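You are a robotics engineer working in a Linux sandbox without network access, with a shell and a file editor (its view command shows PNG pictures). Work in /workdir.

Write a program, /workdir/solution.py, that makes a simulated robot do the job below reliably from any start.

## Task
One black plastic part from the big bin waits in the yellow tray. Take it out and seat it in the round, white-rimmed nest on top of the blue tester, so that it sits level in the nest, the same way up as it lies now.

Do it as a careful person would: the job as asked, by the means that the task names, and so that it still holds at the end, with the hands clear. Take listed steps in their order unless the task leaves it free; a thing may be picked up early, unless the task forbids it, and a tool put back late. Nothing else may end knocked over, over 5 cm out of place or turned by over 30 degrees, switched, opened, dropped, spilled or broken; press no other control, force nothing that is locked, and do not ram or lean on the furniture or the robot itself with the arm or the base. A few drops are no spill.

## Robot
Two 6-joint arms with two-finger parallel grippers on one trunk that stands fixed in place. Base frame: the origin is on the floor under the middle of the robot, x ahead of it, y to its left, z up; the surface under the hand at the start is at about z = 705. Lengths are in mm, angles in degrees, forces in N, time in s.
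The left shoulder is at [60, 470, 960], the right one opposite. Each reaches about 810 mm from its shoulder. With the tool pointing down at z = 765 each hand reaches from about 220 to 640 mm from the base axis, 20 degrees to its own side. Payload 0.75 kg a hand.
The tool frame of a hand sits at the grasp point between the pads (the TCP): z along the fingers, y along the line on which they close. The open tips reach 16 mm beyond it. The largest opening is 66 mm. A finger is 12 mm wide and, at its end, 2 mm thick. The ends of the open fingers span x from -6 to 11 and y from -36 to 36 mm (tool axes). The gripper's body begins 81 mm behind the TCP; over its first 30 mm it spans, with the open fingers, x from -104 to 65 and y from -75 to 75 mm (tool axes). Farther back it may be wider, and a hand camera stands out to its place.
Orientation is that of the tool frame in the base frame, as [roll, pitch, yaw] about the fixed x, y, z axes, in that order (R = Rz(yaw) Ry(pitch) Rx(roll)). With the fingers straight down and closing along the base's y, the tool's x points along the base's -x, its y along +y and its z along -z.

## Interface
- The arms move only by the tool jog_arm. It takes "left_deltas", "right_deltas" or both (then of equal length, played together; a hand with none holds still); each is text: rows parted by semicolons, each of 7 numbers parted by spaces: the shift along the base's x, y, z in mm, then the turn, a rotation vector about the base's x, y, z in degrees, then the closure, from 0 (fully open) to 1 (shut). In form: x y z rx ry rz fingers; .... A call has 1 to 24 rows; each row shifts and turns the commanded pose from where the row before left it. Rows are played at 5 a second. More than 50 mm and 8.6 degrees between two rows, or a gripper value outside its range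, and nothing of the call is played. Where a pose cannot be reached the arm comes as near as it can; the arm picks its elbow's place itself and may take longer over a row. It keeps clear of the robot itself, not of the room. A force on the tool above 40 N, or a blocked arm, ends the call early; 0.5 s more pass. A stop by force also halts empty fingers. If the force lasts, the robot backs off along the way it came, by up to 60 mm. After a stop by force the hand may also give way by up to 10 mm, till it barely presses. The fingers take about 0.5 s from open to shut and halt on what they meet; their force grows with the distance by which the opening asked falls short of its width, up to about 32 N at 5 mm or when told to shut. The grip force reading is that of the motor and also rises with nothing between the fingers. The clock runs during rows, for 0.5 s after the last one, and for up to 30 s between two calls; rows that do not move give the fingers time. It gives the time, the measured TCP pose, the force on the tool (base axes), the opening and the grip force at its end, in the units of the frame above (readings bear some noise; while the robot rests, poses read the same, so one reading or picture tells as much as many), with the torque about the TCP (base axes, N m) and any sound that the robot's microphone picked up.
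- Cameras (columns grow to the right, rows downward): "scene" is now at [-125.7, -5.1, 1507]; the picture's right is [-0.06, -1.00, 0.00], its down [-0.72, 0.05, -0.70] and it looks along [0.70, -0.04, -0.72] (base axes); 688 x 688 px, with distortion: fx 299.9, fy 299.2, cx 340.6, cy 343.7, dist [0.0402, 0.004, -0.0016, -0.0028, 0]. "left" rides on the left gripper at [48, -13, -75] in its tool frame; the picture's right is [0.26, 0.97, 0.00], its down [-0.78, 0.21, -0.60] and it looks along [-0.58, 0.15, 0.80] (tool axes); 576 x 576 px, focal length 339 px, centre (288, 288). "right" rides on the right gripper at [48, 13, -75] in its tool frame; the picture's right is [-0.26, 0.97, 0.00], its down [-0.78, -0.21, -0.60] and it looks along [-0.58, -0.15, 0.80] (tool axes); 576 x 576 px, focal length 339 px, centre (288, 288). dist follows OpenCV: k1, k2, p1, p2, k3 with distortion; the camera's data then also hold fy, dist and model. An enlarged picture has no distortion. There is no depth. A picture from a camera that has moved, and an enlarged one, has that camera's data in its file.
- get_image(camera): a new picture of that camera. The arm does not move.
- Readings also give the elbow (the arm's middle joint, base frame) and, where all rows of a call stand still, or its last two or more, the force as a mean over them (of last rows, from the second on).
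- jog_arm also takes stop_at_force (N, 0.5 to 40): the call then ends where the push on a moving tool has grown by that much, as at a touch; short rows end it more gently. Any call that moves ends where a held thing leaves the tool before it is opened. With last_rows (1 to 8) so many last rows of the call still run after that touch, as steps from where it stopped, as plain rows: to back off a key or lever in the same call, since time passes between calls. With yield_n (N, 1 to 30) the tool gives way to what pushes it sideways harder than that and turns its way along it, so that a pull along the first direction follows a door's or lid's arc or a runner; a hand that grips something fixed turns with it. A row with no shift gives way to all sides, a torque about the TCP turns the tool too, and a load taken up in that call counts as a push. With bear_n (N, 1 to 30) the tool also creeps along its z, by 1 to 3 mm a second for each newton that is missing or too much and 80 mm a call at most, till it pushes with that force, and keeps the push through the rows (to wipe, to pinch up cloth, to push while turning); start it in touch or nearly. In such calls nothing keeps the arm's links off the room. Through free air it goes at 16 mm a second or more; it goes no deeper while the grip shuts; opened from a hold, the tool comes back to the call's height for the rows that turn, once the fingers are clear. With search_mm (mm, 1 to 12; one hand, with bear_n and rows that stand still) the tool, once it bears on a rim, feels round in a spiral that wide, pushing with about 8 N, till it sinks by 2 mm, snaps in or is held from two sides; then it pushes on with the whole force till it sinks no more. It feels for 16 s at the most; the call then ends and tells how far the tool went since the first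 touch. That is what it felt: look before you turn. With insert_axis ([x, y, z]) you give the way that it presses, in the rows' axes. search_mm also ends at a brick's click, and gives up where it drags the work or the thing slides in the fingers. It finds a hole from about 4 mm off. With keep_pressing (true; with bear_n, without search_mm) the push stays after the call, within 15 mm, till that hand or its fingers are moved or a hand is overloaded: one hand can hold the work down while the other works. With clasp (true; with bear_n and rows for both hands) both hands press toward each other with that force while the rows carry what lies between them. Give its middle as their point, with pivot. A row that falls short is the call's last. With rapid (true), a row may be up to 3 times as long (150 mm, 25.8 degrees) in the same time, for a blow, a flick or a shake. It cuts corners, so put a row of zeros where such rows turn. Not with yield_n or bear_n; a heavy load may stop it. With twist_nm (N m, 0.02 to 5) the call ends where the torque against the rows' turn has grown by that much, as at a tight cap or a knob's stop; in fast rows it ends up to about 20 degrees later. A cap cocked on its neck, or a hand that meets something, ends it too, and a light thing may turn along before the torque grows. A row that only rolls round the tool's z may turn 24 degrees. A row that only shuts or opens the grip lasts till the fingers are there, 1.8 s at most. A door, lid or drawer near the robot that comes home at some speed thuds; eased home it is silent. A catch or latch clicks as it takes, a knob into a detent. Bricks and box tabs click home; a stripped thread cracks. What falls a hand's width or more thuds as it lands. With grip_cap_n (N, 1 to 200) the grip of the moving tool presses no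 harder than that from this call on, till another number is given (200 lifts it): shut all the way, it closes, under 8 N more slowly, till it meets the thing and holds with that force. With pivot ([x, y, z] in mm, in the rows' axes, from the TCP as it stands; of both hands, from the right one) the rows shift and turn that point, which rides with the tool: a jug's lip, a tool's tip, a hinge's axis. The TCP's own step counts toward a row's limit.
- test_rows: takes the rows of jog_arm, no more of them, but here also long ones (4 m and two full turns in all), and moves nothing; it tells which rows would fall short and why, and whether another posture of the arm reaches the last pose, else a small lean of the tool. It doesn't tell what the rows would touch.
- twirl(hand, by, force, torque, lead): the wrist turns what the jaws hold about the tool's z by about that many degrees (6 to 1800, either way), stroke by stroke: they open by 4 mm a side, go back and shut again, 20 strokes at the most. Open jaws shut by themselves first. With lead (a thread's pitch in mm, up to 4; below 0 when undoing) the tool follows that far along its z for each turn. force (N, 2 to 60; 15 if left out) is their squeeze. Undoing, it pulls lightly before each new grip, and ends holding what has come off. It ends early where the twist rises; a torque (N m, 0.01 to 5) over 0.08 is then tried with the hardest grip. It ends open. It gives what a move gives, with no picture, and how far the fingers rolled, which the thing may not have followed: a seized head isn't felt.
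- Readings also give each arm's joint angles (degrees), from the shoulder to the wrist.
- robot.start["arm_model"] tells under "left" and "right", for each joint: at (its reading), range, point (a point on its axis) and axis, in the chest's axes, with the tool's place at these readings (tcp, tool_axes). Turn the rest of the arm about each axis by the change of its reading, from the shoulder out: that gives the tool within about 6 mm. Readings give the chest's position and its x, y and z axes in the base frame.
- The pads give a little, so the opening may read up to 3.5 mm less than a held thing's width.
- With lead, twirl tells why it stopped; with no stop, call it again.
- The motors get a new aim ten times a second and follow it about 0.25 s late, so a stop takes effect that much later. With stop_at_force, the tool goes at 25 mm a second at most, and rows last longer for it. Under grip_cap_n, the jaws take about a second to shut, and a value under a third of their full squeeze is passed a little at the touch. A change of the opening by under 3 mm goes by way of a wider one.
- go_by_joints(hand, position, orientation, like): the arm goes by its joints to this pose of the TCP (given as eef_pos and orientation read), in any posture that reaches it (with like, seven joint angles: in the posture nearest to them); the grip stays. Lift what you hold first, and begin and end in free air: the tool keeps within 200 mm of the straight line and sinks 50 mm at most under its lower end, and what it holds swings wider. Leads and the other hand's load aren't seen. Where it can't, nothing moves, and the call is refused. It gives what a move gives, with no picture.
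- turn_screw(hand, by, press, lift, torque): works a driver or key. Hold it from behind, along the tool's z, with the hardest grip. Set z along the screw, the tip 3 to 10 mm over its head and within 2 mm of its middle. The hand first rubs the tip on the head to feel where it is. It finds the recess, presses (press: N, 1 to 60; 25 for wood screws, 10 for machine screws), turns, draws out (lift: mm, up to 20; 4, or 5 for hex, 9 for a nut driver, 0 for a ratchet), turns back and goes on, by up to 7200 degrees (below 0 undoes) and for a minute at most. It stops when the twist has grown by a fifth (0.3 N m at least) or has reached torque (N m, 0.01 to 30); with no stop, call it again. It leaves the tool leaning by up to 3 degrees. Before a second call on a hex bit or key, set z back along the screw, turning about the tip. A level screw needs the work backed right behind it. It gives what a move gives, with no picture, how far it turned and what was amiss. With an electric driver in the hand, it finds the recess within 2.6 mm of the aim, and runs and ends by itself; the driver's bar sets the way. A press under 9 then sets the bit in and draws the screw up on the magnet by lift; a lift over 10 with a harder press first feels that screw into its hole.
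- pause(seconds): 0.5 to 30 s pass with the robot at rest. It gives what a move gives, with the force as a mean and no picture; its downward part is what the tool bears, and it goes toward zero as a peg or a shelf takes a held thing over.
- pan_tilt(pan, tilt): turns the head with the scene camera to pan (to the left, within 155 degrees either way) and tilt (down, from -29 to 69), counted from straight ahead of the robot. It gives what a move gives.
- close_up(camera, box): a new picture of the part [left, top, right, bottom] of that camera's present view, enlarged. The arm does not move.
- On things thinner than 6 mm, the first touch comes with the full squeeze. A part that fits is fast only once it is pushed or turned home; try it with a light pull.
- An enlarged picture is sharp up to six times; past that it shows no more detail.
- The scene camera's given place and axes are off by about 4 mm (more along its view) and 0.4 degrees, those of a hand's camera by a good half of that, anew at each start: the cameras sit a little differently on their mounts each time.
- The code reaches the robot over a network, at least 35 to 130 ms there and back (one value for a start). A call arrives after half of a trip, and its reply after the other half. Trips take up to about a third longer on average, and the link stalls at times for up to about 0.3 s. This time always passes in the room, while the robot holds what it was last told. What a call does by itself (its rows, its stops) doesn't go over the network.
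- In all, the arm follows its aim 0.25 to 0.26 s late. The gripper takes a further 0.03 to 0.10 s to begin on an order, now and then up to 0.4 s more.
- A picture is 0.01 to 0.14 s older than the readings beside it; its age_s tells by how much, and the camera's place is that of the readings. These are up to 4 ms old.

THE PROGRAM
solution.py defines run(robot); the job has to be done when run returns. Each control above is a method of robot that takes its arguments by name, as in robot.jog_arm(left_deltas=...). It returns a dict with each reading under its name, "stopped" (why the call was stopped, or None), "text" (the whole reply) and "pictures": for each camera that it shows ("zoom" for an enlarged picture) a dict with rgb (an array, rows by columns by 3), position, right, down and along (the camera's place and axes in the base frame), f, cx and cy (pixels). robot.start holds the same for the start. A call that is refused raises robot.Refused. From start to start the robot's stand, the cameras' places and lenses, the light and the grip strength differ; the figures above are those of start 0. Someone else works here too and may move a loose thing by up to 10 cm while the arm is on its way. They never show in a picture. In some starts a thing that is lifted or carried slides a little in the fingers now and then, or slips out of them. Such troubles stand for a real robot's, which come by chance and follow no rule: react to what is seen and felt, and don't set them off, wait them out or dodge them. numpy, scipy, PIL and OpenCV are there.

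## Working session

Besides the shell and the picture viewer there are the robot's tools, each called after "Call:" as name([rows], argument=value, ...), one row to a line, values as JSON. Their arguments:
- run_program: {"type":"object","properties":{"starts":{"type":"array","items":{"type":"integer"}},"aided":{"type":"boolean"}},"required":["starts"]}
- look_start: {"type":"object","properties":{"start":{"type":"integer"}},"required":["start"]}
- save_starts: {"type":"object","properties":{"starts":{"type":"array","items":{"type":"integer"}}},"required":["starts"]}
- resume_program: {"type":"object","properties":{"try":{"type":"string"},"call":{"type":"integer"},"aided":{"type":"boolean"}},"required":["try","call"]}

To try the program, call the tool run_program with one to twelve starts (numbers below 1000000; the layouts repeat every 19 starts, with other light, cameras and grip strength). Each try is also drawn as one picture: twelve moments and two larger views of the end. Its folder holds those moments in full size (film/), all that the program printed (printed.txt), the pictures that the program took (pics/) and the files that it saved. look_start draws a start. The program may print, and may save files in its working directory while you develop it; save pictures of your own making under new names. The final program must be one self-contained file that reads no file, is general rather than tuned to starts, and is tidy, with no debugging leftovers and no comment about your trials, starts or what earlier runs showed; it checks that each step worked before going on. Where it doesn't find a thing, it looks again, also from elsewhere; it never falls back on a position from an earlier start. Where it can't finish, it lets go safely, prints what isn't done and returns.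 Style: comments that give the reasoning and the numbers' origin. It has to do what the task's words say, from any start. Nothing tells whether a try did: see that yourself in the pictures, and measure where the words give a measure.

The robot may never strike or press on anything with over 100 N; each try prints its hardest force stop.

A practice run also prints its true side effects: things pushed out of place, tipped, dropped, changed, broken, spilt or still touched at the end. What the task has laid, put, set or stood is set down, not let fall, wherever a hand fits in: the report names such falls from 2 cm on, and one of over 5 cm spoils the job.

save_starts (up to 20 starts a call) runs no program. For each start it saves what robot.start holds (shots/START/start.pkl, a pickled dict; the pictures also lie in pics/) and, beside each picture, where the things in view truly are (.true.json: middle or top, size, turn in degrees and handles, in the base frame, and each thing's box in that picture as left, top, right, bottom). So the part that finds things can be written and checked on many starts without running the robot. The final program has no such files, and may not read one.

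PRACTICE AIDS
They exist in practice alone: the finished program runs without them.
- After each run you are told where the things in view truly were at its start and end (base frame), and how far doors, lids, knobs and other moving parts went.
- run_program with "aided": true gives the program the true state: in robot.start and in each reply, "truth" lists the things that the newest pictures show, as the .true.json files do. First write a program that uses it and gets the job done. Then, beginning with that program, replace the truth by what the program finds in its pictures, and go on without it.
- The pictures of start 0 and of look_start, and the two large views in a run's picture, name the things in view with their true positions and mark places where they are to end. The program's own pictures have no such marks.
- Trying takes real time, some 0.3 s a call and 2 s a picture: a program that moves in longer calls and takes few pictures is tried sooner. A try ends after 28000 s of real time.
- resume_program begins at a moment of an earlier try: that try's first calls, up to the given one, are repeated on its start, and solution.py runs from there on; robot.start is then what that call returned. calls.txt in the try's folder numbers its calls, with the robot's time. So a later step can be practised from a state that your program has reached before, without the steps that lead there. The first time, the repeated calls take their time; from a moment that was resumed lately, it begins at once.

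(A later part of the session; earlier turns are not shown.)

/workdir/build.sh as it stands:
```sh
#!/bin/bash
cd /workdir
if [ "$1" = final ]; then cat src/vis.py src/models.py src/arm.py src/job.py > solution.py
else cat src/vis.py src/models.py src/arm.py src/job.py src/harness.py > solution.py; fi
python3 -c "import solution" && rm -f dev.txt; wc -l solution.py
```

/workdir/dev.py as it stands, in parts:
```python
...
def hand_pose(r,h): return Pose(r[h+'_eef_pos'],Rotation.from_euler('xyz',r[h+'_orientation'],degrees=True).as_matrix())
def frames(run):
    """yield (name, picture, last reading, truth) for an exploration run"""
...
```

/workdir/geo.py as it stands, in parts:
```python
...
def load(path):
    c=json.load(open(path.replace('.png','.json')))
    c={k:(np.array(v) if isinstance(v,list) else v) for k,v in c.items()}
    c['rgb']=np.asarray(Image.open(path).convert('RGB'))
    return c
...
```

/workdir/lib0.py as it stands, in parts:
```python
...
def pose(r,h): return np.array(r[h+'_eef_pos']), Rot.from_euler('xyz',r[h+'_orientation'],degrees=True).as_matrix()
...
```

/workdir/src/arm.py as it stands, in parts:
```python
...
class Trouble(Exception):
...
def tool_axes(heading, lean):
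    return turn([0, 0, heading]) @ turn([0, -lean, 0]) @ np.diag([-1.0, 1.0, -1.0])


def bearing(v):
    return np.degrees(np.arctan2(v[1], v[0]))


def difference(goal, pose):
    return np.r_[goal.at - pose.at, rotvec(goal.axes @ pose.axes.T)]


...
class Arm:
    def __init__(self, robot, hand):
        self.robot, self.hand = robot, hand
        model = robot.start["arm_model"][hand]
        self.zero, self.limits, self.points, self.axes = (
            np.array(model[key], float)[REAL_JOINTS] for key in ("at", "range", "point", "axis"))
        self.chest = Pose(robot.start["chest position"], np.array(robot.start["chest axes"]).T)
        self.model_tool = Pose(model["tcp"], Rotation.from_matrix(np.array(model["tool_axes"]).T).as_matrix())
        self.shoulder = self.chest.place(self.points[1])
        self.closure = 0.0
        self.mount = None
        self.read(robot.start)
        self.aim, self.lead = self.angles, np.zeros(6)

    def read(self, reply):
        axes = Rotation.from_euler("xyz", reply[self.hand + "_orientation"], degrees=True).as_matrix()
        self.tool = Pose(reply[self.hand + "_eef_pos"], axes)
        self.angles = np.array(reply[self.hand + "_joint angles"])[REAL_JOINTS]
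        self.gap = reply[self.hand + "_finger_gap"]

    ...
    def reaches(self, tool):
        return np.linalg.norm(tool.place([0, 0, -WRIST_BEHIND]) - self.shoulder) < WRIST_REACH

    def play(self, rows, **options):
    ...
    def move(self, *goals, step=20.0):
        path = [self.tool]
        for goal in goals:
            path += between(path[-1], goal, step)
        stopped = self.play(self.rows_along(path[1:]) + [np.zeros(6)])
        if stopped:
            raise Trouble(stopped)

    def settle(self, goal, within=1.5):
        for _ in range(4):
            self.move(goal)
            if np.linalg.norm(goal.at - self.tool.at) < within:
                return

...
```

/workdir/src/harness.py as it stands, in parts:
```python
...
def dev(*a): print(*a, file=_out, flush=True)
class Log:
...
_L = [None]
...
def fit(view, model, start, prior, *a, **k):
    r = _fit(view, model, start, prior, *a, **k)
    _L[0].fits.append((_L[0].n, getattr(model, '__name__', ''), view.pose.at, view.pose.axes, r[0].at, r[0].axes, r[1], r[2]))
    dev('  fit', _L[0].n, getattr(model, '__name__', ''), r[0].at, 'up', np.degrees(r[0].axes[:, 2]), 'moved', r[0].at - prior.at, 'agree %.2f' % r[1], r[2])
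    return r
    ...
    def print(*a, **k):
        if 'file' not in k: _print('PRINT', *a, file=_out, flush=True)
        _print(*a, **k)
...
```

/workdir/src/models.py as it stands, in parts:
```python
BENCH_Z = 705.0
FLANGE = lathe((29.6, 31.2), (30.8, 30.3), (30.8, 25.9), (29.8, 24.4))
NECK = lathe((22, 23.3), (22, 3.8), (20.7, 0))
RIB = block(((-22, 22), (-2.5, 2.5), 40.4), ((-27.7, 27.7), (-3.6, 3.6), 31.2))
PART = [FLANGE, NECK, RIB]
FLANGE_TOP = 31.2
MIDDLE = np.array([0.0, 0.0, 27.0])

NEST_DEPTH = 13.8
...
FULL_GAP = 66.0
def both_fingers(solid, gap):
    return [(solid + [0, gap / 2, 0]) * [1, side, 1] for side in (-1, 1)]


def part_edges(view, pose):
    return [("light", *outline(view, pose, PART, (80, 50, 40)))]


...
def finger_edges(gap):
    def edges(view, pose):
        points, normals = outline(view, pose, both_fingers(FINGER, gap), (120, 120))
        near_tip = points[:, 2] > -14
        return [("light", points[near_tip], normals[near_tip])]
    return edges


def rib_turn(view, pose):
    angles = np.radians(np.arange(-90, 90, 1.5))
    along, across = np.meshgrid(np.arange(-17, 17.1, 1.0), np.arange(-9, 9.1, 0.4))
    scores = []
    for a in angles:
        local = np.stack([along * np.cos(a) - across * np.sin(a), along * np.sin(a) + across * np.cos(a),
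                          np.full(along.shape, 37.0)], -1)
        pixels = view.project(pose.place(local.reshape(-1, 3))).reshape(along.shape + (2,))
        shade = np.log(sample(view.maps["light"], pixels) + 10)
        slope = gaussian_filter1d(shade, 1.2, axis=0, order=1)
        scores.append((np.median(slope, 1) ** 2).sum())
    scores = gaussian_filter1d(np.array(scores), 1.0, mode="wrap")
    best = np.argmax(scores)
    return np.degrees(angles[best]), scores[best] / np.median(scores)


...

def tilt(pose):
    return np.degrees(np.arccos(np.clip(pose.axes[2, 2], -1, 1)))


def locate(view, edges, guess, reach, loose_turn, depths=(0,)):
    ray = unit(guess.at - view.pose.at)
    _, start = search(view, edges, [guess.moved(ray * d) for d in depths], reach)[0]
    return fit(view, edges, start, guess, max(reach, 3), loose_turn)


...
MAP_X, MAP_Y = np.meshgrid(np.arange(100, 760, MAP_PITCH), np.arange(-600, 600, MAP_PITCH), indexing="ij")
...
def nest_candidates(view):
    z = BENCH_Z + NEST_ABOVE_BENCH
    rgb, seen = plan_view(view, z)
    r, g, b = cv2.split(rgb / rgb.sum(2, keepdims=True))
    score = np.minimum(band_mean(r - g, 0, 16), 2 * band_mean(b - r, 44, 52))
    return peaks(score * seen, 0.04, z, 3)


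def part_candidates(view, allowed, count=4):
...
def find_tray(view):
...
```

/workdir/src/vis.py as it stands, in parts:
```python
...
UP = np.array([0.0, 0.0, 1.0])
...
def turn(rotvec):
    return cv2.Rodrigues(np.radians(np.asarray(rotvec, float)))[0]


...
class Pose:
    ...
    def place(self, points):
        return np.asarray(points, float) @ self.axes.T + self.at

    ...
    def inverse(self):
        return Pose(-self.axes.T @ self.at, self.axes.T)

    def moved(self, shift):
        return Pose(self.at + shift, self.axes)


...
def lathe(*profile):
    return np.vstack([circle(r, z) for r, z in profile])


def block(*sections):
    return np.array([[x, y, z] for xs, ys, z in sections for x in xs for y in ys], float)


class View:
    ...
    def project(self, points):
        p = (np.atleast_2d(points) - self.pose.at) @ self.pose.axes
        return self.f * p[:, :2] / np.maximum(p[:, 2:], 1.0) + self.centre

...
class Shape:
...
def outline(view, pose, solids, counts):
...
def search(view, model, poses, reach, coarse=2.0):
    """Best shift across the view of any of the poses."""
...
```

```bash
cd /workdir; cat src/job.py; cat src/harness.py; cat src/exp1.py; cat dev.py; cat t5.py; cat t4.py
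```

```text
GRIP = "rib"
TRAY_FLOOR = BENCH_Z + 4


def backed(tool, distance):
    return tool.moved(-tool.axes[:, 2] * distance)


class Job:
    def __init__(self, robot):
        self.robot = robot
        self.left, self.right = Arm(robot, "left"), Arm(robot, "right")

    def park(self, arm):
        side = np.sign(arm.shoulder[1])
        rest = Pose(arm.shoulder + [230, -side * 110, 20], tool_axes(-side * 25, 0))
        arm.move(Pose([*arm.tool.at[:2], max(arm.tool.at[2], 880)], arm.tool.axes), rest, step=25)

    def close_up(self, view, point):
        half = 45
        u, v = np.clip(view.project(point)[0], half, view.size - half).astype(int).tolist()
        return View(self.robot.close_up(camera="scene", box=[u - half, v - half, u + half, v + half])["pictures"]["zoom"])

    def survey(self):
        view = View(self.robot.get_image(camera="scene")["pictures"]["scene"])
        self.nest = Pose(nest_candidates(view)[0])
        self.tray = find_tray(view)
        for at in part_candidates(view, np.hypot(MAP_X - self.tray.at[0], MAP_Y - self.tray.at[1]) < 300):
            zoom = self.close_up(view, at)
            guess = Pose([*at[:2], TRAY_FLOOR])
            _, rough = search(zoom, part_edges, [guess], 25)[0]
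            part, agree, _ = fit(zoom, part_edges, rough, guess, (30, 30, 8), 1)
            if agree > 0.7:
                return with_rib(zoom, part)[0]
        raise Trouble("no part")

    def grasp(self, arm, part):
        for lean in range(18, 46, 2):
            if GRIP == "rib":
                options = [(heading, [6, 0, 16], [0, 0, FLANGE_TOP + 1]) for heading in (0, 180)]
            else:
                options = [(bearing(part.at - arm.shoulder) - bearing(part.axes[:, 0]), [3, 0, 8], [0, 0, 27.5])]
            for heading, in_tool, in_part in options:
                axes = tool_axes(heading, lean)
                grasp = Pose(in_part - axes @ in_tool, axes)
                tool = part @ grasp
                if arm.reaches(tool) and tool.axes[:, 2] @ (part.at - arm.shoulder) > 250:
                    return grasp
        raise Trouble("out of reach")

    def see_part(self, view, guess, reach, loose_turn=4):
        part, agree, count = locate(view, part_edges, guess, reach, loose_turn, (-reach / 2, 0, reach / 2))
        if agree < 0.6 or count < 40:
            raise Trouble("part not seen")
        return part

    def pick(self, arm, part):
        grasp = self.grasp(arm, part)
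        arm.open_to(26 if GRIP == "rib" else FULL_GAP)
        arm.move(backed(part @ grasp, 120), step=25)
        view = arm.look()
        part = with_rib(view, self.see_part(view, part, 40))[0]
        grasp = self.grasp(arm, part)
        arm.move(backed(part @ grasp, 25).moved(25 * UP))
        view = arm.look()
        part = self.see_part(view, part, 20)
        if GRIP == "rib":
            part = with_rib(view, part)[0]
        for height in ((28, 15) if GRIP == "rib" else (45, 32)):
            arm.move((part @ grasp).moved(height * UP), step=10)
            part = self.see_part(arm.look(), part, 10)
        arm.move((part @ grasp).moved(-(2 if GRIP == "rib" else 0) * UP), step=5)
        part = self.see_part(arm.look(), part, 8)
        arm.open_to(0)
        if not (3 < arm.gap < 9 or 55 < arm.gap < 62):
            raise Trouble("empty")
        return arm.tool.inverse() @ self.see_part(arm.look(), part, 10)

    def see_both(self, arm, held, nest, reach):
        view = arm.look()
        part = self.see_part(view, arm.tool @ held, 5, 6)
        view.covered += [Shape(view, part, solid) for solid in PART]
        nest, agree, count = locate(view, nest_edges, nest, reach, 4, (-reach / 2, 0, reach / 2))
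        if agree < 0.45 or count < 40:
            raise Trouble("nest not seen")
        return arm.tool.inverse() @ part, nest

    def over_nest(self, arm, held, nest, height):
        heading = bearing(nest.at - arm.shoulder) - bearing(-held.inverse().axes[:, 0])
        return Pose(nest.place(height * UP), nest.axes @ turn([0, 0, heading])) @ held.inverse()

    def seat(self, arm, held):
        nest = self.nest
        part = arm.tool @ held
        arm.move(arm.tool.moved(50 * UP), step=12)
        held = arm.tool.inverse() @ self.see_part(arm.look(), arm.tool @ held, 5, 6)
        above = self.over_nest(arm, held, nest, 40)
        for goal in between(arm.tool, above.moved([-100, 0, -10]), 100)[::-3][::-1]:
            arm.move(goal, step=15)
            held = arm.tool.inverse() @ self.see_part(arm.look(), arm.tool @ held, 5, 6)
        arm.move(above, step=15)
        held, nest = self.see_both(arm, held, nest, 35)
        for height in (28, 18):
            arm.move(self.over_nest(arm, held, nest, height), step=10)
            held, nest = self.see_both(arm, held, nest, 10)
        arm.move(self.over_nest(arm, held, nest, -2), step=5)
        arm.look()
        arm.open_to(26 if GRIP == "rib" else FULL_GAP)
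        part = arm.tool @ held
        arm.move(arm.tool.moved(20 * UP), backed(arm.tool, 40).moved(20 * UP), step=8)
        arm.look()

    def do(self):
        self.park(self.right)
        self.park(self.left)
        self.left.calibrate()
        for _ in range(1):
            try:
                held = self.pick(self.left, self.survey())
                self.seat(self.left, held)
                self.park(self.left)
                self.close_up(View(self.robot.get_image(camera="scene")["pictures"]["scene"]), self.nest.at)
                return
            except Trouble as trouble:
                print("trouble:", str(trouble)[:60])
                self.left.open_to(FULL_GAP)
                self.park(self.left)


def run(robot):
    Job(robot).do()


# ---- development harness ----
import pickle, traceback
np.set_printoptions(precision=1, suppress=True, linewidth=200)
_out = open("dev.txt", "w")
def dev(*a): print(*a, file=_out, flush=True)
class Log:
    def __init__(s, robot):
        s.r = robot; s.start = robot.start; s.n = 0; s.log = []; s.T = {}; s.Refused = robot.Refused; s.upd(robot.start, 'start', {})
    def upd(s, r, name, kw):
        s.log.append((s.n, name, kw, {k: v for k, v in r.items() if k not in ('pictures', 'text')}))
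        for t in r.get('truth', []):
            k = t['name']
            if k == 'black plastic part':
                if t['centre'][1] < -450 or t['centre'][0] > 620: continue
                k = 'part'
            o = s.T.get(k)
            if k in ('part', 'yellow tray') and (o is None or np.abs(np.array(o['centre']) - t['centre']).max() > 0.5 or o['yaw'] != t['yaw'] or o['tilt'] != t['tilt']):
                dev('      TRUTH', s.n, k, t['centre'], t['yaw'], t['tilt'])
            s.T[k] = t
        if r.get('stopped'): dev('      STOP', s.n, r['stopped'][:110])
    def __getattr__(s, name):
        def f(**kw):
            s.n += 1; r = getattr(s.r, name)(**kw); s.upd(r, name, kw); return r
        return f
_L = [None]
_fit = fit
def fit(view, model, start, prior, *a, **k):
    r = _fit(view, model, start, prior, *a, **k)
    _L[0].fits.append((_L[0].n, getattr(model, '__name__', ''), view.pose.at, view.pose.axes, r[0].at, r[0].axes, r[1], r[2]))
    dev('  fit', _L[0].n, getattr(model, '__name__', ''), r[0].at, 'up', np.degrees(r[0].axes[:, 2]), 'moved', r[0].at - prior.at, 'agree %.2f' % r[1], r[2])
    return r
_move = Arm.move
def move(s, *goals, **k):
    try: _move(s, *goals, **k)
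    finally: dev('move', _L[0].n, s.hand, s.tool.at, 'err', difference(s.tool, goals[-1]), 'gap', s.gap, 'J', s.angles)
Arm.move = move
_play = Arm.play
def play(s, rows, **k):
    a = s.angles; r = _play(s, rows, **k)
    if not r: _L[0].plays.append((_L[0].n, s.hand, a, s.angles, s.aim, s.lead, len(rows), s.gap))
    return r
Arm.play = play
_lower = Arm.lower
def lower(s, depth, *a, **k):
    p = s.tool
    try: return _lower(s, depth, *a, **k)
    finally: dev('lower', _L[0].n, '%.1f' % depth, 'went', difference(s.tool, p))
Arm.lower = lower
_open = Arm.open_to
def open_to(s, gap, *a, **k):
    r = _open(s, gap, *a, **k); dev('open_to', _L[0].n, gap, '->', s.gap); return r
Arm.open_to = open_to
_run = run
_print = print
def run(robot):
    robot = _L[0] = Log(robot); robot.fits = []; robot.plays = []
    global print
    def print(*a, **k):
        if 'file' not in k: _print('PRINT', *a, file=_out, flush=True)
        _print(*a, **k)
    try: _run(robot)
    except Exception:
        dev(traceback.format_exc()); raise
    finally:
        pickle.dump(robot.log, open('log.pkl', 'wb')); pickle.dump(robot.fits, open('fits.pkl', 'wb')); pickle.dump(robot.plays, open('plays.pkl', 'wb'))

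GRIP = "flange"
DEPTH = [8]
def _grasp(self, arm, part):
    for lean in range(18, 46, 2):
        axes = tool_axes(bearing(part.at - arm.shoulder) - bearing(part.axes[:, 0]), lean)
        grasp = Pose([0, 0, 27.5] - axes @ [3, 0, 16 - DEPTH[0]], axes)
        if arm.reaches(part @ grasp): return grasp
Job.grasp = _grasp
def _seat(self, arm, held):
    def show(tag):
        t = _L[0].T['part']
        rel = (arm.tool.inverse() @ self.see_part(arm.look(), arm.tool @ self.held, 8, 6)) if arm.gap > 1 else self.held
        self.held = rel
        if tag == 'grip' or np.linalg.norm(rel.place([0, 0, 28]) - self.shown) > 1.0 or tag == '11':
            self.shown = rel.place([0, 0, 28]); dev('CARRY', tag, 'gap', arm.gap, rel.place([0, 0, 28]), np.degrees(rel.axes[:2, 2]), t['tilt'])
    self.held = held; show('grip')
    p0 = (arm.tool @ held).at
    arm.move(arm.tool.moved(60 * UP), step=12); show('lift')
    a = arm.tool
    way = [Pose(a.at + np.array([20, 200, 0]) * s, turn([0, 0, 25 * s]) @ a.axes) for s in (0, .5, 1)]
    for k, i in enumerate([1, 2, 1, 0] * 3):
        arm.move(way[i], step=20); show(str(k))
    P = arm.tool @ self.held
    arm.move(Pose(p0, turn(np.degrees(np.cross(P.axes[:, 2], UP))) @ P.axes) @ self.held.inverse(), step=8)
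    arm.open_to(FULL_GAP)
    arm.move(arm.tool.moved(60 * UP), step=12)
Job.seat = _seat
def _do(self):
    self.park(self.right); self.park(self.left); self.left.calibrate()
    for depth, cap in ((16, 200), (21, 200)):
        DEPTH[0] = depth; dev('CARRY ====', depth, cap)
        self.robot.jog_arm(left_deltas='0 0 0 0 0 0 0.02', grip_cap_n=cap)
        self.seat(self.left, self.pick(self.left, self.survey()))
        self.park(self.left)
Job.do = _do
import sys,pickle,json,glob,os
sys.path.insert(0,'/workdir/src')
from vis import *
from PIL import Image
import geo, mont
np.set_printoptions(precision=2,suppress=True,linewidth=200)
def hand_pose(r,h): return Pose(r[h+'_eef_pos'],Rotation.from_euler('xyz',r[h+'_orientation'],degrees=True).as_matrix())
def frames(run):
    """yield (name, picture, last reading, truth) for an exploration run"""
    log=pickle.load(open(run+'/log.pkl','rb'))
    files=sorted(f for f in glob.glob(run+'/pics/*.png') if not os.path.basename(f).startswith('000'))
    last=log[0][3];T={};k=0
    for n,name,kw,r in log:
        if 'left_eef_pos' in r: last=r
        for t in r.get('truth',[]):
            if t['name']!='black plastic part' or t['centre'][1]>-450: T[t['name']]=t
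        if name in('get_image','close_up'):
            yield files[k],geo.load(files[k]),last,dict(T);k+=1
def draw(view,model,pose,size=400,extra=None):
    E=list(visible_edges(view,model,pose))
    allp=np.vstack([view.project(pose.place(p)) for k,p,n in model(view,pose)])
    lo=allp.min(0);hi=allp.max(0);c=(lo+hi)/2;w=(hi-lo).max()*1.25;lo=c-w/2;k=size/w
    im=cv2.warpAffine(view.rgb,np.array([[k,0,-lo[0]*k],[0,k,-lo[1]*k]]),(size,size),flags=cv2.INTER_LINEAR)
    im=(255*(np.clip(im,0,255)/255.)**0.6).astype('uint8')
    for kind,p,px,n in E:
        for q in (px-lo)*k: cv2.circle(im,(int(q[0]*16),int(q[1]*16)),20,{'light':(0,255,255),'blue':(255,0,255),'red':(0,255,0)}.get(kind,(255,255,0)),-1,cv2.LINE_AA,4)
    if extra is not None:
        for q in (view.project(pose.place(extra))-lo)*k: cv2.circle(im,(int(q[0]),int(q[1])),2,(255,0,0),-1)
    return im
def text(im,s):
    cv2.putText(im,s,(3,14),0,0.45,(0,0,0),3);cv2.putText(im,s,(3,14),0,0.45,(255,255,255),1);return im
from dev import *
exec(open('src/models.py').read())
ims=[]
for d in ['013_start2','013_start3','013_start8','013_start17','012_start9','009_start4']:
    fr=[f for f in frames('runs/'+d) if f[0].endswith('left.png')]
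    held=[f for f in fr if f[2]['left_finger_gap']<62][1]
    s=d+':'
    for f,c,r,T in fr[:5]:
        tp=hand_pose(r,'left');gap=r['left_finger_gap'];v=View(c);m=finger_edges(gap)
        sc,p=search(v,m,[tp.moved(v.pose.axes[:,2]*d) for d in(-5,-2.5,0,2.5,5)],9,1.5)[0]
        p,ag,n=fit(v,m,Pose(p.at,tp.axes),tp,3,0.3,(3,2,1,0.7));mount=p.inverse()@v.pose
        if f==fr[0][0] and d in('013_start2','013_start8'): ims.append(draw(v,m,p,500))
        f2,c2,r2,T2=held;t2=hand_pose(r2,'left');v=View(c2,t2@mount);v.covered=[Shape(v,t2,F) for S in(FINGER,FINGER_ROOT) for F in both_fingers(S,r2['left_finger_gap'])]
        g=Pose(t2.place([3,0,0])-[0,0,28]);q,a2,n=locate(v,part_edges,g,10,5,(-5,0,5))
        s+=' | %.2f %s'%(ag,(t2.inverse()@q).place([0,0,28]).round(1))
    print(s,r2['left_finger_gap'])
fs=sorted(glob.glob('runs/013_start8/pics/*left.png'))
ims+=[fs[-1],sorted(glob.glob('runs/009_start2/pics/*left.png'))[-1]]
mont.mont(ims,'pics/m.png',2,500,0.8)
from dev import *
exec(open('src/models.py').read())
for d in sorted(glob.glob(sys.argv[1])):
    log=pickle.load(open(d+'/log.pkl','rb'));fits=pickle.load(open(d+'/fits.pkl','rb'))
    R={};last=None;T={};tr=None
    for n,name,kw,r in log:
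        if 'left_eef_pos' in r: last=r
        for t in r.get('truth',[]):
            if t['name']=='black plastic part' and t['centre'][1]>-450: tr=t
        R[n]=last;T[n]=tr
    print(d);P=None
    for n,name,ca,cx,at,ax,ag,cnt in fits:
        if ca[2]>1300 or name=='edges': continue
        tool=hand_pose(R[n],'left');p=Pose(at,ax);gap=R[n]['left_finger_gap']
        if name=='part_edges':
            P=p;rel=p.inverse()@tool
            tips=rel.place([[8.1,s*gap/2,16] for s in(-1,1)])
            if tips[:,2].min()<45: print(' ',n,'t',R[n]['time_s'],'gap',gap,'tipz',tips[:,2].round(1),'flange centre in tool',(tool.inverse()@p).place([0,0,31]).round(1),'axis',(57.3*(tool.inverse()@p).axes[:2,2]).round(1),'ag %.2f'%ag,T[n]['centre'],T[n]['tilt'])
        else: print('       in nest',(p.inverse()@P).at.round(1),'ag %.2f'%ag)
```

View /workdir/start0/pics/000_scene.png

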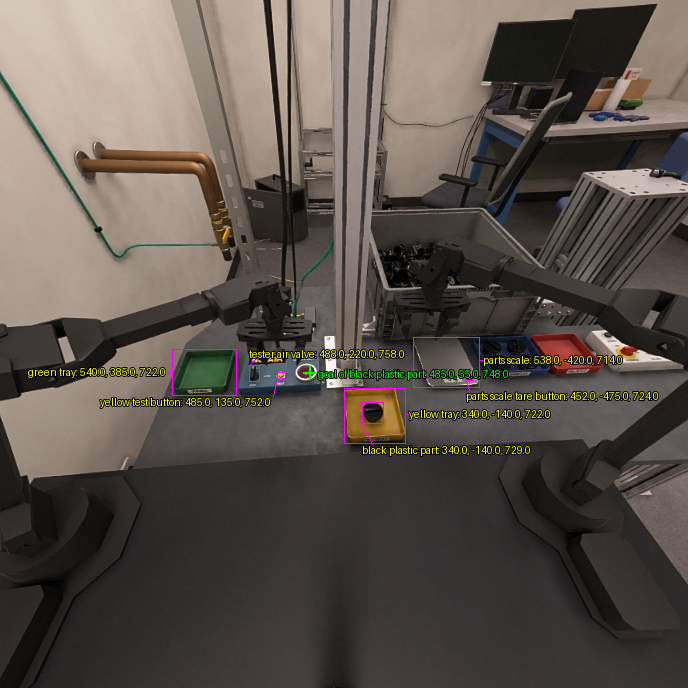

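```bash
cd /workdir; ls runs | head -100; ls runs/009_start2 runs/009_start2/film; cat geo.py mont.py; python3 - <<'E'
import pickle
s=pickle.load(open('shots/0/start.pkl','rb'))
print(s.keys()); print(s['arm_model']['left'])
E
```

```text
002_start0
003_start0
004_start0
004_start1
004_start2
004_start3
004_start4
004_start5
005_start0
005_start1
005_start2
006_start0
006_start2
007_start0
007_start2
008_start0
008_start1
008_start2
008_start3
008_start4
008_start5
008_start6
008_start7
009_start2
009_start3
009_start4
010_start10
010_start11
010_start12
010_start13
010_start14
010_start15
010_start16
010_start17
010_start2
010_start7
010_start8
010_start9
011_start1
011_start12
011_start8
011_start9
012_start1
012_start12
012_start9
013_start17
013_start2
013_start3
013_start8
runs/009_start2:
calls.txt
dev.txt
film
film.png
fits.pkl
log.pkl
pics
plays.pkl
printed.txt
solution.py

runs/009_start2/film:
00_0s.png
01_6s.png
02_6s.png
03_12s.png
04_18s.png
05_23s.png
06_23s.png
07_29s.png
08_35s.png
09_41s.png
10_42s.png
11_42s.png
import numpy as np, json, cv2, pickle
from PIL import Image
def load(path):
    c=json.load(open(path.replace('.png','.json')))
    c={k:(np.array(v) if isinstance(v,list) else v) for k,v in c.items()}
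    c['rgb']=np.asarray(Image.open(path).convert('RGB'))
    return c
def Rm(c): return np.array([c['right'],c['down'],c['along']]).T
def K(c): return np.array([[c['f'],0,c['cx']],[0,c.get('fy',c['f']),c['cy']],[0,0,1.]])
def ray(c,uv):
    uv=np.array(uv,float).reshape(-1,1,2)
    n=cv2.undistortPoints(uv,K(c),np.array(c.get('dist',np.zeros(5)),float)).reshape(-1,2)
    return np.c_[n,np.ones(len(n))]@Rm(c).T
def hit(c,uv,z):
    d=ray(c,uv); return c['position']+d*((z-c['position'][2])/d[:,2])[:,None]
def proj(c,P):
    Q=(np.array(P,float).reshape(-1,3)-c['position'])@Rm(c)
    return cv2.projectPoints(Q,np.zeros(3),np.zeros(3),K(c),np.array(c.get('dist',np.zeros(5)),float))[0].reshape(-1,2)
import sys
from PIL import Image
import numpy as np
def mont(files,out,cols=3,size=500,gamma=1.0):
    rows=(len(files)+cols-1)//cols
    M=Image.new('RGB',(size*cols,size*rows))
    for j,f in enumerate(files):
        im=Image.open(f).convert('RGB') if isinstance(f,str) else Image.fromarray(f)
        im=im.resize((size,int(size*im.size[1]/im.size[0])),Image.LANCZOS)
        if gamma!=1: im=Image.fromarray((255*(np.asarray(im)/255.)**gamma).astype('uint8'))
        M.paste(im,((j%cols)*size,(j//cols)*size))
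    M.save(out)
if __name__=='__main__':
    mont(sys.argv[5:],sys.argv[1],int(sys.argv[2]),int(sys.argv[3]),float(sys.argv[4]))
dict_keys(['stopped', 'text', 'time_s', 'left_eef_pos', 'left_orientation', 'left_force', 'left_torque', 'left_finger_gap', 'left_grasp_force', 'left_joint angles', 'left_elbow', 'right_eef_pos', 'right_orientation', 'right_force', 'right_torque', 'right_finger_gap', 'right_grasp_force', 'right_joint angles', 'right_elbow', 'chest position', 'chest axes', 'head pan, tilt', 'pictures', 'arm_model'])
{'at': [53.06, 22.46, 0.0, 72.54, -0.04, 85.82, 52.91], 'range': [[-175.0, 175.0], [-104.0, 70.0], [0.0, 0.0], [2.0, 178.0], [-175.0, 175.0], [-105.0, 126.0], [-175.0, 175.0]], 'point': [[60.0, 470.0, -48.0], [60.0, 470.0, 0.0], [60.0, 470.0, 0.0], [162.0, 334.4, 254.5], [281.7, 175.1, 237.0], [341.6, 95.5, 228.3], [340.7, 96.8, 123.6]], 'axis': [[0.0, 0.0, -1.0], [0.7993, 0.601, 0.0], [0.0, 0.0, 0.0], [0.7993, 0.601, 0.0], [-0.5987, 0.7962, 0.0872], [0.7993, 0.6009, 0.0007], [0.0081, -0.0119, 0.9999]], 'slides': [False, False, False, False, False, False, False], 'tcp': [340.0, 97.9, 28.6], 'tool_axes': [[-1.0, 0.0019, 0.0073], [0.002, 0.9999, 0.0119], [-0.0073, 0.0119, -0.9999]]}
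```

```bash
cd /workdir; cat > t6.py <<'E'
from dev import *
import time
exec(open('src/models.py').read())
def calib(c,tp,gap):
    v=View(c);m=finger_edges(gap);out=[]
    for sc,p in search(v,m,[tp.moved(v.pose.axes[:,2]*d) for d in(-6,-4,-2,0,2,4,6)],9,1.5):
        q,ag,n=fit(v,m,Pose(p.at,tp.axes),tp,3,0.3,(3,2,1,0.7));out.append((ag,q,sc))
    return out,v
for d in sorted(glob.glob('runs/008*')+glob.glob('runs/010*')+glob.glob('runs/013*')):
    fr=[f for f in frames(d) if f[0].endswith('left.png')]
    s=d[5:]+':'
    for f,c,r,T in fr[:2]:
        tp=hand_pose(r,'left');t=time.time();o,v=calib(c,tp,r['left_finger_gap'])
        b=max(o,key=lambda x:x[0])
        s+=' | '+' '.join('%.2f'%x[0] for x in o)+' '+str((tp.inverse()@b[1]).at.round(1))
    print(s)
E
python3 t6.py
```

```text
008_start0: | 0.97 0.97 0.97 0.97 0.97 0.97 0.97 [-2.8 -0.5  2.3] | 1.00 1.00 1.00 1.00 1.00 1.00 1.00 [-3.4 -0.9  2.3]
008_start1: | 0.99 0.99 0.99 0.99 0.99 0.99 0.99 [-0.1  2.2  0.5] | 1.00 1.00 1.00 1.00 1.00 1.00 1.00 [0.2 2.2 0.4]
008_start2: | 0.97 0.76 0.97 0.68 0.97 0.64 0.64 [-1.3  4.1  4.6] | 0.77 0.78 0.79 0.77 0.81 0.81 0.81 [-0.7  3.5  1.4]
008_start3: | 0.98 0.98 0.98 0.98 0.98 0.98 0.98 [ 5.6  0.8 -0.9] | 1.00 1.00 1.00 1.00 1.00 1.00 1.00 [ 5.9 -0.3 -0.6]
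008_start4: | 0.96 0.96 0.96 0.96 0.96 0.96 0.96 [0.7 0.7 0.6] | 1.00 1.00 1.00 1.00 1.00 1.00 1.00 [ 0.7 -0.1  0.3]
008_start5: | 1.00 1.00 1.00 1.00 1.00 1.00 1.00 [ 0.6 -2.9  1.2] | 1.00 1.00 1.00 1.00 1.00 1.00 1.00 [-0.  -1.8  1.9]
008_start6: | 0.93 0.94 0.93 0.93 0.94 0.94 0.94 [-0.9 -0.   1.5] | 1.00 1.00 1.00 1.00 1.00 1.00 1.00 [-0.8 -0.2  2. ]
008_start7: | 0.98 0.98 0.78 0.78 0.77 0.77 0.77 [ 3.8  0.1 -3.8] | 0.97 0.97 0.97 0.97 0.97 0.97 0.97 [ 4.1  1.7 -3.4]
010_start10: | 0.94 0.94 0.94 0.94 0.94 0.93 0.93 [1.5 1.8 1.3] | 0.99 0.98 0.99 0.98 0.98 0.98 0.99 [1.6 1.7 1. ]
010_start11: | 1.00 1.00 1.00 1.00 1.00 1.00 1.00 [ 0.3 -0.4  0.5] | 1.00 1.00 1.00 1.00 1.00 1.00 1.00 [ 0.1 -1.   0.5]
010_start12: | 1.00 1.00 1.00 1.00 1.00 1.00 1.00 [-0.8  0.5  0.7] | 1.00 1.00 1.00 1.00 1.00 1.00 1.00 [-1.5  1.4  1.4]
010_start13: | 0.99 0.99 0.99 0.99 0.99 0.99 0.99 [ 0.7 -0.8 -4.3] | 0.97 0.97 0.97 0.96 0.96 0.96 0.96 [ 1.1 -1.4 -3.2]
010_start14: | 1.00 1.00 1.00 1.00 1.00 0.77 0.80 [-2.4 -0.2  5.9] | 0.88 0.73 0.90 0.73 0.88 0.73 0.89 [-1.3  0.   3.1]
010_start15: | 0.96 0.96 0.96 0.97 0.97 0.73 0.76 [-3.6 -0.3  4.5] | 0.84 0.93 0.97 0.85 1.00 0.99 0.85 [-4.1  0.5  4.8]
010_start16: | 1.00 1.00 1.00 1.00 1.00 1.00 1.00 [ 0.9 -2.7 -1.4] | 1.00 1.00 1.00 1.00 1.00 1.00 1.00 [ 0.8 -1.9 -0.6]
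010_start17: | 0.95 0.95 0.95 0.95 0.95 0.94 0.94 [ 3.2  1.  -0.1] | 0.99 0.99 0.99 0.99 0.99 0.99 0.99 [3.1 0.8 0.2]
010_start2: | 0.72 0.72 0.72 0.66 0.66 0.93 0.66 [-1.4  4.   4.7] | 0.79 0.81 0.81 0.79 0.79 0.87 0.95 [-0.7  3.7  1.5]
010_start7: | 1.00 1.00 1.00 0.79 0.79 0.79 0.79 [ 3.8  0.1 -3.8] | 1.00 1.00 1.00 1.00 1.00 1.00 1.00 [ 4.   1.3 -3. ]
010_start8: | 0.96 0.96 0.96 0.96 0.96 0.96 0.96 [-0.7  0.8  0.2] | 0.98 0.98 0.98 0.98 0.98 0.98 0.97 [-0.2  0.9  0.9]
010_start9: | 1.00 1.00 1.00 1.00 1.00 1.00 1.00 [-1.6 -0.4 -1. ] | 0.99 0.99 0.99 0.99 0.99 0.99 0.99 [-1.6  0.9  0.3]
013_start17: | 0.95 0.95 0.95 0.95 0.95 0.95 0.95 [ 3.3  1.  -0.1] | 1.00 1.00 1.00 1.00 1.00 1.00 1.00 [3.2 0.7 0. ]
013_start2: | 0.72 0.72 0.93 0.66 0.94 0.66 0.66 [-1.3  4.   4.7] | 1.00 1.00 0.77 0.77 0.77 0.68 0.68 [-1.7  3.9  4.6]
013_start3: | 1.00 1.00 1.00 1.00 1.00 1.00 1.00 [ 5.4  0.6 -0.9] | 1.00 1.00 1.00 1.00 1.00 1.00 1.00 [ 6.2 -0.  -1.4]
013_start8: | 0.96 0.96 0.96 0.96 0.96 0.96 0.96 [-0.6  0.9  0.2] | 1.00 1.00 1.00 1.00 1.00 1.00 1.00 [-0.2  1.2  0.3]
```

```bash
cd /workdir; mkdir -p old; cp -r src old/src1; python3 - <<'E'
import re
m=open('src/models.py').read()
m=m.replace('''RIB = block(((-22, 22), (-2.5, 2.5), 40.4), ((-27.7, 27.7), (-3.6, 3.6), 31.2))
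PART = [FLANGE, NECK, RIB]
FLANGE_TOP = 31.2
MIDDLE = np.array([0.0, 0.0, 27.0])
''','''RIB_SWEEP = lathe((22, 40.4), (27.7, 31.2))
FLANGE_MIDDLE = np.array([0.0, 0.0, 28.0])
''')
m=m.replace('''outline(view, pose, PART, (80, 50, 40)))]
''','''outline(view, pose, [FLANGE, NECK], (80, 50)))]


def flange_edges(view, pose):
    return [("light", *outline(view, pose, [FLANGE, NECK], (100, 0)))]
''')
a=m.index('def rib_turn');b=m.index('def tilt')
m=m[:a]+m[b:]
open('src/models.py','w').write(m)
a=open('src/arm.py').read()
i=a.index('    def settle')
a=a[:i]+'''    def settle(self, goal, within, tries=3):
        for _ in range(tries):
            self.move(goal, step=5)
            if np.linalg.norm(goal.at - self.tool.at) < within:
                return

    def touch_down(self):
        self.play([np.zeros(6)] * 12, bear_n=3, insert_axis=[0, 0, -1])
        self.aim, self.lead = self.angles, np.zeros(6)

    def open_to(self, gap):
        self.closure = 1 - gap / FULL_GAP
        self.play([np.zeros(6)] * 4)

    def holds(self):
        return self.closure == 1 and self.gap > 2

    def calibrate(self, view):
        edges = finger_edges(self.gap)
        guesses = [self.tool.moved(view.pose.axes[:, 2] * depth) for depth in range(-8, 9, 2)]
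        for _, rough in search(view, edges, guesses, 9, 1.5):
            tool, agree, _ = fit(view, edges, Pose(rough.at, self.tool.axes), self.tool, 3, 0.3, (3, 2, 1, 0.7))
            if agree > self.mount_agree:
                self.mount, self.mount_agree = tool.inverse() @ view.pose, agree

    def look(self):
        picture = self.robot.get_image(camera=self.hand)["pictures"][self.hand]
        if self.mount_agree < 0.98 and self.closure == 0:
            self.calibrate(View(picture))
        view = View(picture, self.tool @ self.mount)
        view.covered = [Shape(view, self.tool, finger)
                        for solid in (FINGER, FINGER_ROOT) for finger in both_fingers(solid, self.gap)]
        return view
'''
a=a.replace("        self.mount = None\n","        self.mount, self.mount_agree = None, -1.0\n")
open('src/arm.py','w').write(a)
E
cat > src/job.py <<'E'


GRIP_POINT = np.array([3.0, 0.0, -0.5])
FINGER_FOOTPRINT = block(((-11, 14), (-46, 46), -8))
LEANS = range(18, 41, 2)
CARRY_Z = BENCH_Z + 88
LANE = 100.0
ATTEMPTS = 6


def backed(tool, distance):
    return tool.moved(-tool.axes[:, 2] * distance)


def gripping(part, axes):
    return Pose(part.place(FLANGE_MIDDLE) - axes @ GRIP_POINT, axes)


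def grasp(part, heading, lean):
    return gripping(part, part.axes @ tool_axes(heading, lean))


def see_part(view, guess, reach, edges=part_edges):
    part, agree, count = locate(view, edges, guess, reach, 4, (-reach / 2, 0, reach / 2))
    if agree < 0.55 or count < 25:
        raise Trouble("the part is not where it was last seen")
    return part


def see_nest(view, guess, reach, part=None):
    if part:
        view.covered += [Shape(view, part, solid) for solid in (FLANGE, NECK, RIB_SWEEP)]
    nest, agree, count = locate(view, nest_edges, guess, reach, 4, (-reach / 2, 0, reach / 2))
    if agree < (0.3 if part else 0.6) or count < 20:
        raise Trouble("the nest is not where it was last seen")
    return nest


class Job:
    def __init__(self, robot):
        self.robot = robot
        self.arms = [Arm(robot, "left"), Arm(robot, "right")]
        self.nest = self.tray = self.held = None

    def travel(self, arm, goal):
        lane = self.nest.at[0] - LANE if self.nest else np.inf
        start, end = arm.tool.at, goal.at
        height = max(start[2], end[2], CARRY_Z + FLANGE_MIDDLE[2])
        arm.move(Pose([*start[:2], max(start[2], CARRY_Z + FLANGE_MIDDLE[2])], arm.tool.axes),
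                 Pose([min(start[0], lane), start[1], height], arm.tool.axes),
                 Pose([min(end[0], lane), end[1], height], goal.axes), goal)

    def park(self, arm):
        side = np.sign(arm.shoulder[1])
        rest = Pose(arm.shoulder + [230, -side * 110, 20], tool_axes(-side * 25, 0))
        if np.linalg.norm(rest.at - arm.tool.at) > 30:
            self.travel(arm, rest)

    def scene(self):
        return View(self.robot.get_image(camera="scene")["pictures"]["scene"])

    def close_up(self, view, point):
        half = 45
        u, v = np.clip(view.project(point)[0], half, view.size - half).astype(int).tolist()
        box = [u - half, v - half, u + half, v + half]
        return View(self.robot.close_up(camera="scene", box=box)["pictures"]["zoom"])

    def confirm(self, view, edges, at):
        if not view.covered:
            view = self.close_up(view, at)
        _, rough = search(view, edges, [Pose(at)], 25)[0]
        pose, agree, count = fit(view, edges, rough, Pose(at), (30, 30, 8), 1)
        return pose if agree > 0.7 and count > 40 else None

    def survey(self):
        for arm in self.arms:
            self.park(arm)
        view = self.scene()
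        if not self.nest:
            self.nest = Pose(nest_candidates(view)[0])
            self.confirm(view, nest_edges, self.nest.at)
        self.tray = find_tray(view)
        for at in part_candidates(view, np.hypot(MAP_X - self.tray.at[0], MAP_Y - self.tray.at[1]) < 300):
            part = self.confirm(view, part_edges, at - [0, 0, 24])
            if part:
                return part
        raise Trouble("the part is not in sight")

    def room(self, tool):
        points = self.tray.inverse().place(tool.place(FINGER_FOOTPRINT))
        return np.abs(np.abs(points[:, :2]).max(1) - 77).min()

    def plan(self, arm, part, target):
        options = []
        for swing in range(-60, 61, 10):
            heading = bearing(part.at - arm.shoulder) + swing
            for lean in LEANS:
                tool = grasp(part, heading, lean)
                if arm.reaches(tool) and arm.reaches(grasp(target, bearing(target.at - arm.shoulder), lean)):
                    options.append((min(self.room(tool), 12) - 0.05 * abs(swing) - 0.1 * lean, heading, lean))
                    break
        return max(options)[1:] if options else None

    def look_at_nest(self, arm, lean):
        self.travel(arm, grasp(self.nest.moved(45 * UP), bearing(self.nest.at - arm.shoulder), lean))
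        self.nest = see_nest(arm.look(), self.nest, 35)

    def see_held(self, arm):
        if not arm.holds():
            raise Trouble("the part has slipped out of the fingers")
        view = arm.look()
        part = see_part(view, arm.tool @ self.held, 5, flange_edges)
        self.held = arm.tool.inverse() @ part
        return view, part

    def pick(self, arm, part, heading, lean):
        self.travel(arm, backed(grasp(part, heading, lean), 90))
        seen = see_part(arm.look(), part, 40)
        if np.linalg.norm(seen.at - part.at) > 30:
            raise Trouble("the part has been moved")
        arm.move(backed(grasp(seen, heading, lean), 50), step=10)
        part = see_part(arm.look(), seen, 12)
        axes = grasp(part, heading, lean).axes
        for back in (38, 29, 27, 27, 27, 27):
            arm.move(backed(gripping(part, axes), back), step=5)
            part = see_part(arm.look(), part, 8)
            off = arm.tool.inverse().place(part.place(FLANGE_MIDDLE)) - GRIP_POINT
            if back < 30 and abs(off[1]) < 1:
                break
        if abs(off[1]) > 2:
            raise Trouble("the fingers do not line up with the flange")
        arm.move(backed(gripping(part, axes), 12), step=5)
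        part = see_part(arm.look(), part, 8)
        arm.settle(gripping(part, axes), 2)
        self.held = arm.tool.inverse() @ part
        arm.open_to(0)
        self.see_held(arm)
        off = self.held.place(FLANGE_MIDDLE) - GRIP_POINT
        if not 53 < arm.gap < 61 or np.abs(off).max() > 5:
            arm.open_to(FULL_GAP)
            raise Trouble("the grip is not across the flange")

    def over(self, arm, target, height):
        heading = bearing(target.at - arm.shoulder) - bearing(-self.held.inverse().axes[:, 0])
        return Pose(target.place(height * UP), target.axes @ turn([0, 0, heading])) @ self.held.inverse()

    def lift(self, arm):
        arm.move(arm.tool.moved((CARRY_Z - (arm.tool @ self.held).at[2]) * UP), step=12)
        self.see_held(arm)

    def in_nest(self, arm):
        view, part = self.see_held(arm)
        self.nest = see_nest(view, self.nest, 6, part)
        return self.nest.inverse() @ part

    def seat(self, arm):
        self.travel(arm, self.over(arm, self.nest, 45))
        self.in_nest(arm)
        for height in (30, 21, 20, 20):
            arm.move(self.over(arm, self.nest, height), step=8)
            inside = self.in_nest(arm)
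            if height < 25 and np.hypot(*inside.at[:2]) < 2.5:
                break
        for height in (9, 2, 0):
            arm.move(self.over(arm, self.nest, height), step=5)
            inside = self.in_nest(arm)
            if inside.at[2] < 5:
                break
        if inside.at[2] > 8 or np.hypot(*inside.at[:2]) > 6:
            raise Trouble("the part does not go down into the nest")
        self.let_go(arm)

    def let_go(self, arm):
        arm.open_to(FULL_GAP)
        arm.move(backed(arm.tool, 45), step=8)

    def check_seated(self, arm):
        view = arm.look()
        part = see_part(view, self.nest, 8, flange_edges)
        inside = see_nest(view, self.nest, 6, part).inverse() @ part
        if np.hypot(*inside.at[:2]) > 6.5 or abs(inside.at[2]) > 5 or tilt(inside) > 6:
            raise Trouble("the part does not sit level in the nest")

    def put_down(self, arm, spot):
        self.travel(arm, self.over(arm, spot, 15))
        arm.touch_down()
        self.let_go(arm)

    def attempt(self):
        part = self.survey()
        arm = min(self.arms, key=lambda arm: np.linalg.norm(arm.shoulder - self.nest.at))
        heading, lean = self.plan(arm, part, self.nest)
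        self.look_at_nest(arm, lean)
        self.pick(arm, part, heading, lean)
        self.lift(arm)
        self.seat(arm)
        self.check_seated(arm)
        self.park(arm)

    def do(self):
        for _ in range(2):
            try:
                return self.attempt()
            except Trouble as trouble:
                print("Trying again:", str(trouble)[:80])
                for arm in self.arms:
                    if arm.holds():
                        self.put_down(arm, self.tray)
                    arm.open_to(FULL_GAP)


def run(robot):
    Job(robot).do()
E
python3 - <<'E'
h=open('/workdir/src/harness.py').read()
a=h.index('_lower = Arm.lower');b=h.index('_open = Arm.open_to')
h=h[:a]+'''_touch = Arm.touch_down
def touch_down(s, *a, **k):
    p = s.tool
    try: return _touch(s, *a, **k)
    finally: dev('touch_down', _L[0].n, 'went', difference(s.tool, p))
Arm.touch_down = touch_down
_cal = Arm.calibrate
def calibrate(s, view):
    _L[0].quiet = True; _cal(s, view); _L[0].quiet = False; dev('  CAL', s.hand, '%.2f' % s.mount_agree, s.mount.at)
Arm.calibrate = calibrate
_held = Job.see_held
def see_held(s, arm):
    r = _held(s, arm); dev('  HELD', _L[0].n, s.held.place(FLANGE_MIDDLE) - GRIP_POINT, np.degrees(s.held.axes[:2, 2]), 'gap', arm.gap); return r
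Job.see_held = see_held
_nest = see_nest
def see_nest(view, guess, reach, part=None):
    r = _nest(view, guess, reach, part)
    if part: q = r.inverse() @ part; dev('  INNEST', _L[0].n, q.at, 'tilt %.1f' % tilt(q))
    return r
'''+h[b:]
h=h.replace("    _L[0].fits.append(","    if _L[0].quiet: return r\n    _L[0].fits.append(").replace("robot.fits = []","robot.quiet = False; robot.fits = []")
open('/workdir/src/harness.py','w').write(h)
E
./build.sh
```

```text
788 solution.py
```

Call:
run_program(starts=[2,8,3], aided=true)

```text
start 2: the program ran to its end; ended at 52 s after 38 calls; force stops 0; side effects: none; picture: runs/014_start2/film.png
truly, at the start (base frame, mm): black plastic part middle [340.0, -90.0, 729.0], turned -90.0 degrees; tester nest top [485.0, 105.0, 748.0], turned -90.0 degrees; yellow test button middle [485.0, 185.0, 752.0], slid to -0.0 (shut 0.0, open 4.0); tester air valve middle [488.0, 270.0, 758.0], turned to 0.0 degrees (shut 0.0, open 90.0); yellow tray middle [340.0, -90.0, 722.0], turned -90.0 degrees; green tray middle [540.0, 435.0, 722.0], turned -90.0 degrees; parts scale tare button middle [452.0, -425.0, 724.0], slid to -0.0 (shut 0.0, open 2.0); parts scale middle [538.0, -370.0, 714.0], turned -90.0 degrees
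truly, at the end (base frame, mm): black plastic part middle [484.0, 107.0, 768.0], turned -65.0 degrees; tester nest top [485.0, 105.0, 748.0], turned -90.0 degrees; parts scale tare button middle [452.0, -425.0, 724.0], slid to -0.0 (shut 0.0, open 2.0); tester air valve middle [488.0, 270.0, 758.0], turned to 0.0 degrees (shut 0.0, open 90.0); yellow test button middle [485.0, 185.0, 752.0], slid to -0.0 (shut 0.0, open 4.0); parts scale middle [538.0, -370.0, 714.0], turned -90.0 degrees; black plastic part middle [502.0, -548.0, 729.0], turned -70.0 degrees; green tray middle [540.0, 435.0, 722.0], turned -90.0 degrees; yellow tray middle [340.0, -90.0, 722.0], turned -90.0 degrees; black plastic part middle [576.0, -550.0, 729.0], turned 30.0 degrees; black plastic part middle [500.0, -640.0, 729.0], turned -20.0 degrees; blue tray middle [540.0, -595.0, 722.0], turned -90.0 degrees
truly, parts that move: yellow test button slides from 0 (shut) to 4 (open) mm: -0 at the start, -0 to -0 on the way, -0 at the end; tester air valve turns from 0 (shut) to 90 (open) degrees: 0 at the start, 0 to 0 on the way, 0 at the end; parts scale tare button slides from 0 (shut) to 2 (open) mm: -0 at the start, -0 to -0 on the way, -0 at the end

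start 8: the program ran to its end; ended at 96 s after 66 calls; force stops 0; side effects: none; picture: runs/014_start8/film.png
truly, at the start (base frame, mm): black plastic part middle [340.0, -140.0, 729.0], turned -90.0 degrees; tester nest top [485.0, 55.0, 748.0], turned -90.0 degrees; yellow test button middle [485.0, 135.0, 752.0], slid to -0.0 (shut 0.0, open 4.0); tester air valve middle [488.0, 220.0, 758.0], turned to 0.0 degrees (shut 0.0, open 90.0); yellow tray middle [340.0, -140.0, 722.0], turned -90.0 degrees; parts scale tare button middle [452.0, -475.0, 724.0], slid to -0.0 (shut 0.0, open 2.0); parts scale middle [538.0, -420.0, 714.0], turned -90.0 degrees; green tray middle [540.0, 385.0, 722.0], turned -90.0 degrees
truly, at the end (base frame, mm): black plastic part middle [485.0, 54.0, 768.0], turned -69.0 degrees; tester nest top [485.0, 55.0, 748.0], turned -90.0 degrees; tester air valve middle [488.0, 220.0, 758.0], turned to 0.0 degrees (shut 0.0, open 90.0); yellow tray middle [339.0, -138.0, 722.0], turned -89.0 degrees; parts scale middle [538.0, -420.0, 714.0], turned -90.0 degrees; green tray middle [540.0, 385.0, 722.0], turned -90.0 degrees; yellow test button middle [485.0, 135.0, 752.0], slid to -0.0 (shut 0.0, open 4.0); black plastic part middle [502.0, -598.0, 729.0], turned -70.0 degrees; black plastic part middle [576.0, -600.0, 729.0], turned 30.0 degrees
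truly, parts that move: yellow test button slides from 0 (shut) to 4 (open) mm: -0 at the start, -0 to -0 on the way, -0 at the end; tester air valve turns from 0 (shut) to 90 (open) degrees: 0 at the start, 0 to 0 on the way, 0 at the end; parts scale tare button slides from 0 (shut) to 2 (open) mm: -0 at the start, -0 to -0 on the way, -0 at the end
Trying again: the part is not where it was last seen

start 3: the program ran to its end; ended at 53 s after 38 calls; force stops 0; side effects: none; picture: runs/014_start3/film.png
truly, at the start (base frame, mm): black plastic part middle [390.0, -90.0, 729.0], turned -90.0 degrees; tester nest top [535.0, 105.0, 748.0], turned -90.0 degrees; yellow tray middle [390.0, -90.0, 722.0], turned -90.0 degrees; yellow test button middle [535.0, 185.0, 752.0], slid to -0.0 (shut 0.0, open 4.0); tester air valve middle [538.0, 270.0, 758.0], turned to 0.0 degrees (shut 0.0, open 90.0); green tray middle [590.0, 435.0, 722.0], turned -90.0 degrees; parts scale tare button middle [502.0, -425.0, 724.0], slid to -0.0 (shut 0.0, open 2.0)
truly, at the end (base frame, mm): black plastic part middle [535.0, 103.0, 768.0], turned -66.0 degrees; tester nest top [535.0, 105.0, 748.0], turned -90.0 degrees; parts scale tare button middle [502.0, -425.0, 724.0], slid to -0.0 (shut 0.0, open 2.0); tester air valve middle [538.0, 270.0, 758.0], turned to 0.0 degrees (shut 0.0, open 90.0); yellow test button middle [535.0, 185.0, 752.0], slid to -0.0 (shut 0.0, open 4.0); yellow tray middle [390.0, -90.0, 722.0], turned -90.0 degrees; parts scale middle [588.0, -370.0, 714.0], turned -90.0 degrees; green tray middle [590.0, 435.0, 722.0], turned -90.0 degrees
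truly, parts that move: yellow test button slides from 0 (shut) to 4 (open) mm: -0 at the start, -0 to -0 on the way, -0 at the end; tester air valve turns from 0 (shut) to 90 (open) degrees: 0 at the start, 0 to 0 on the way, 0 at the end; parts scale tare button slides from 0 (shut) to 2 (open) mm: -0 at the start, -0 to -0 on the way, -0 at the end
```

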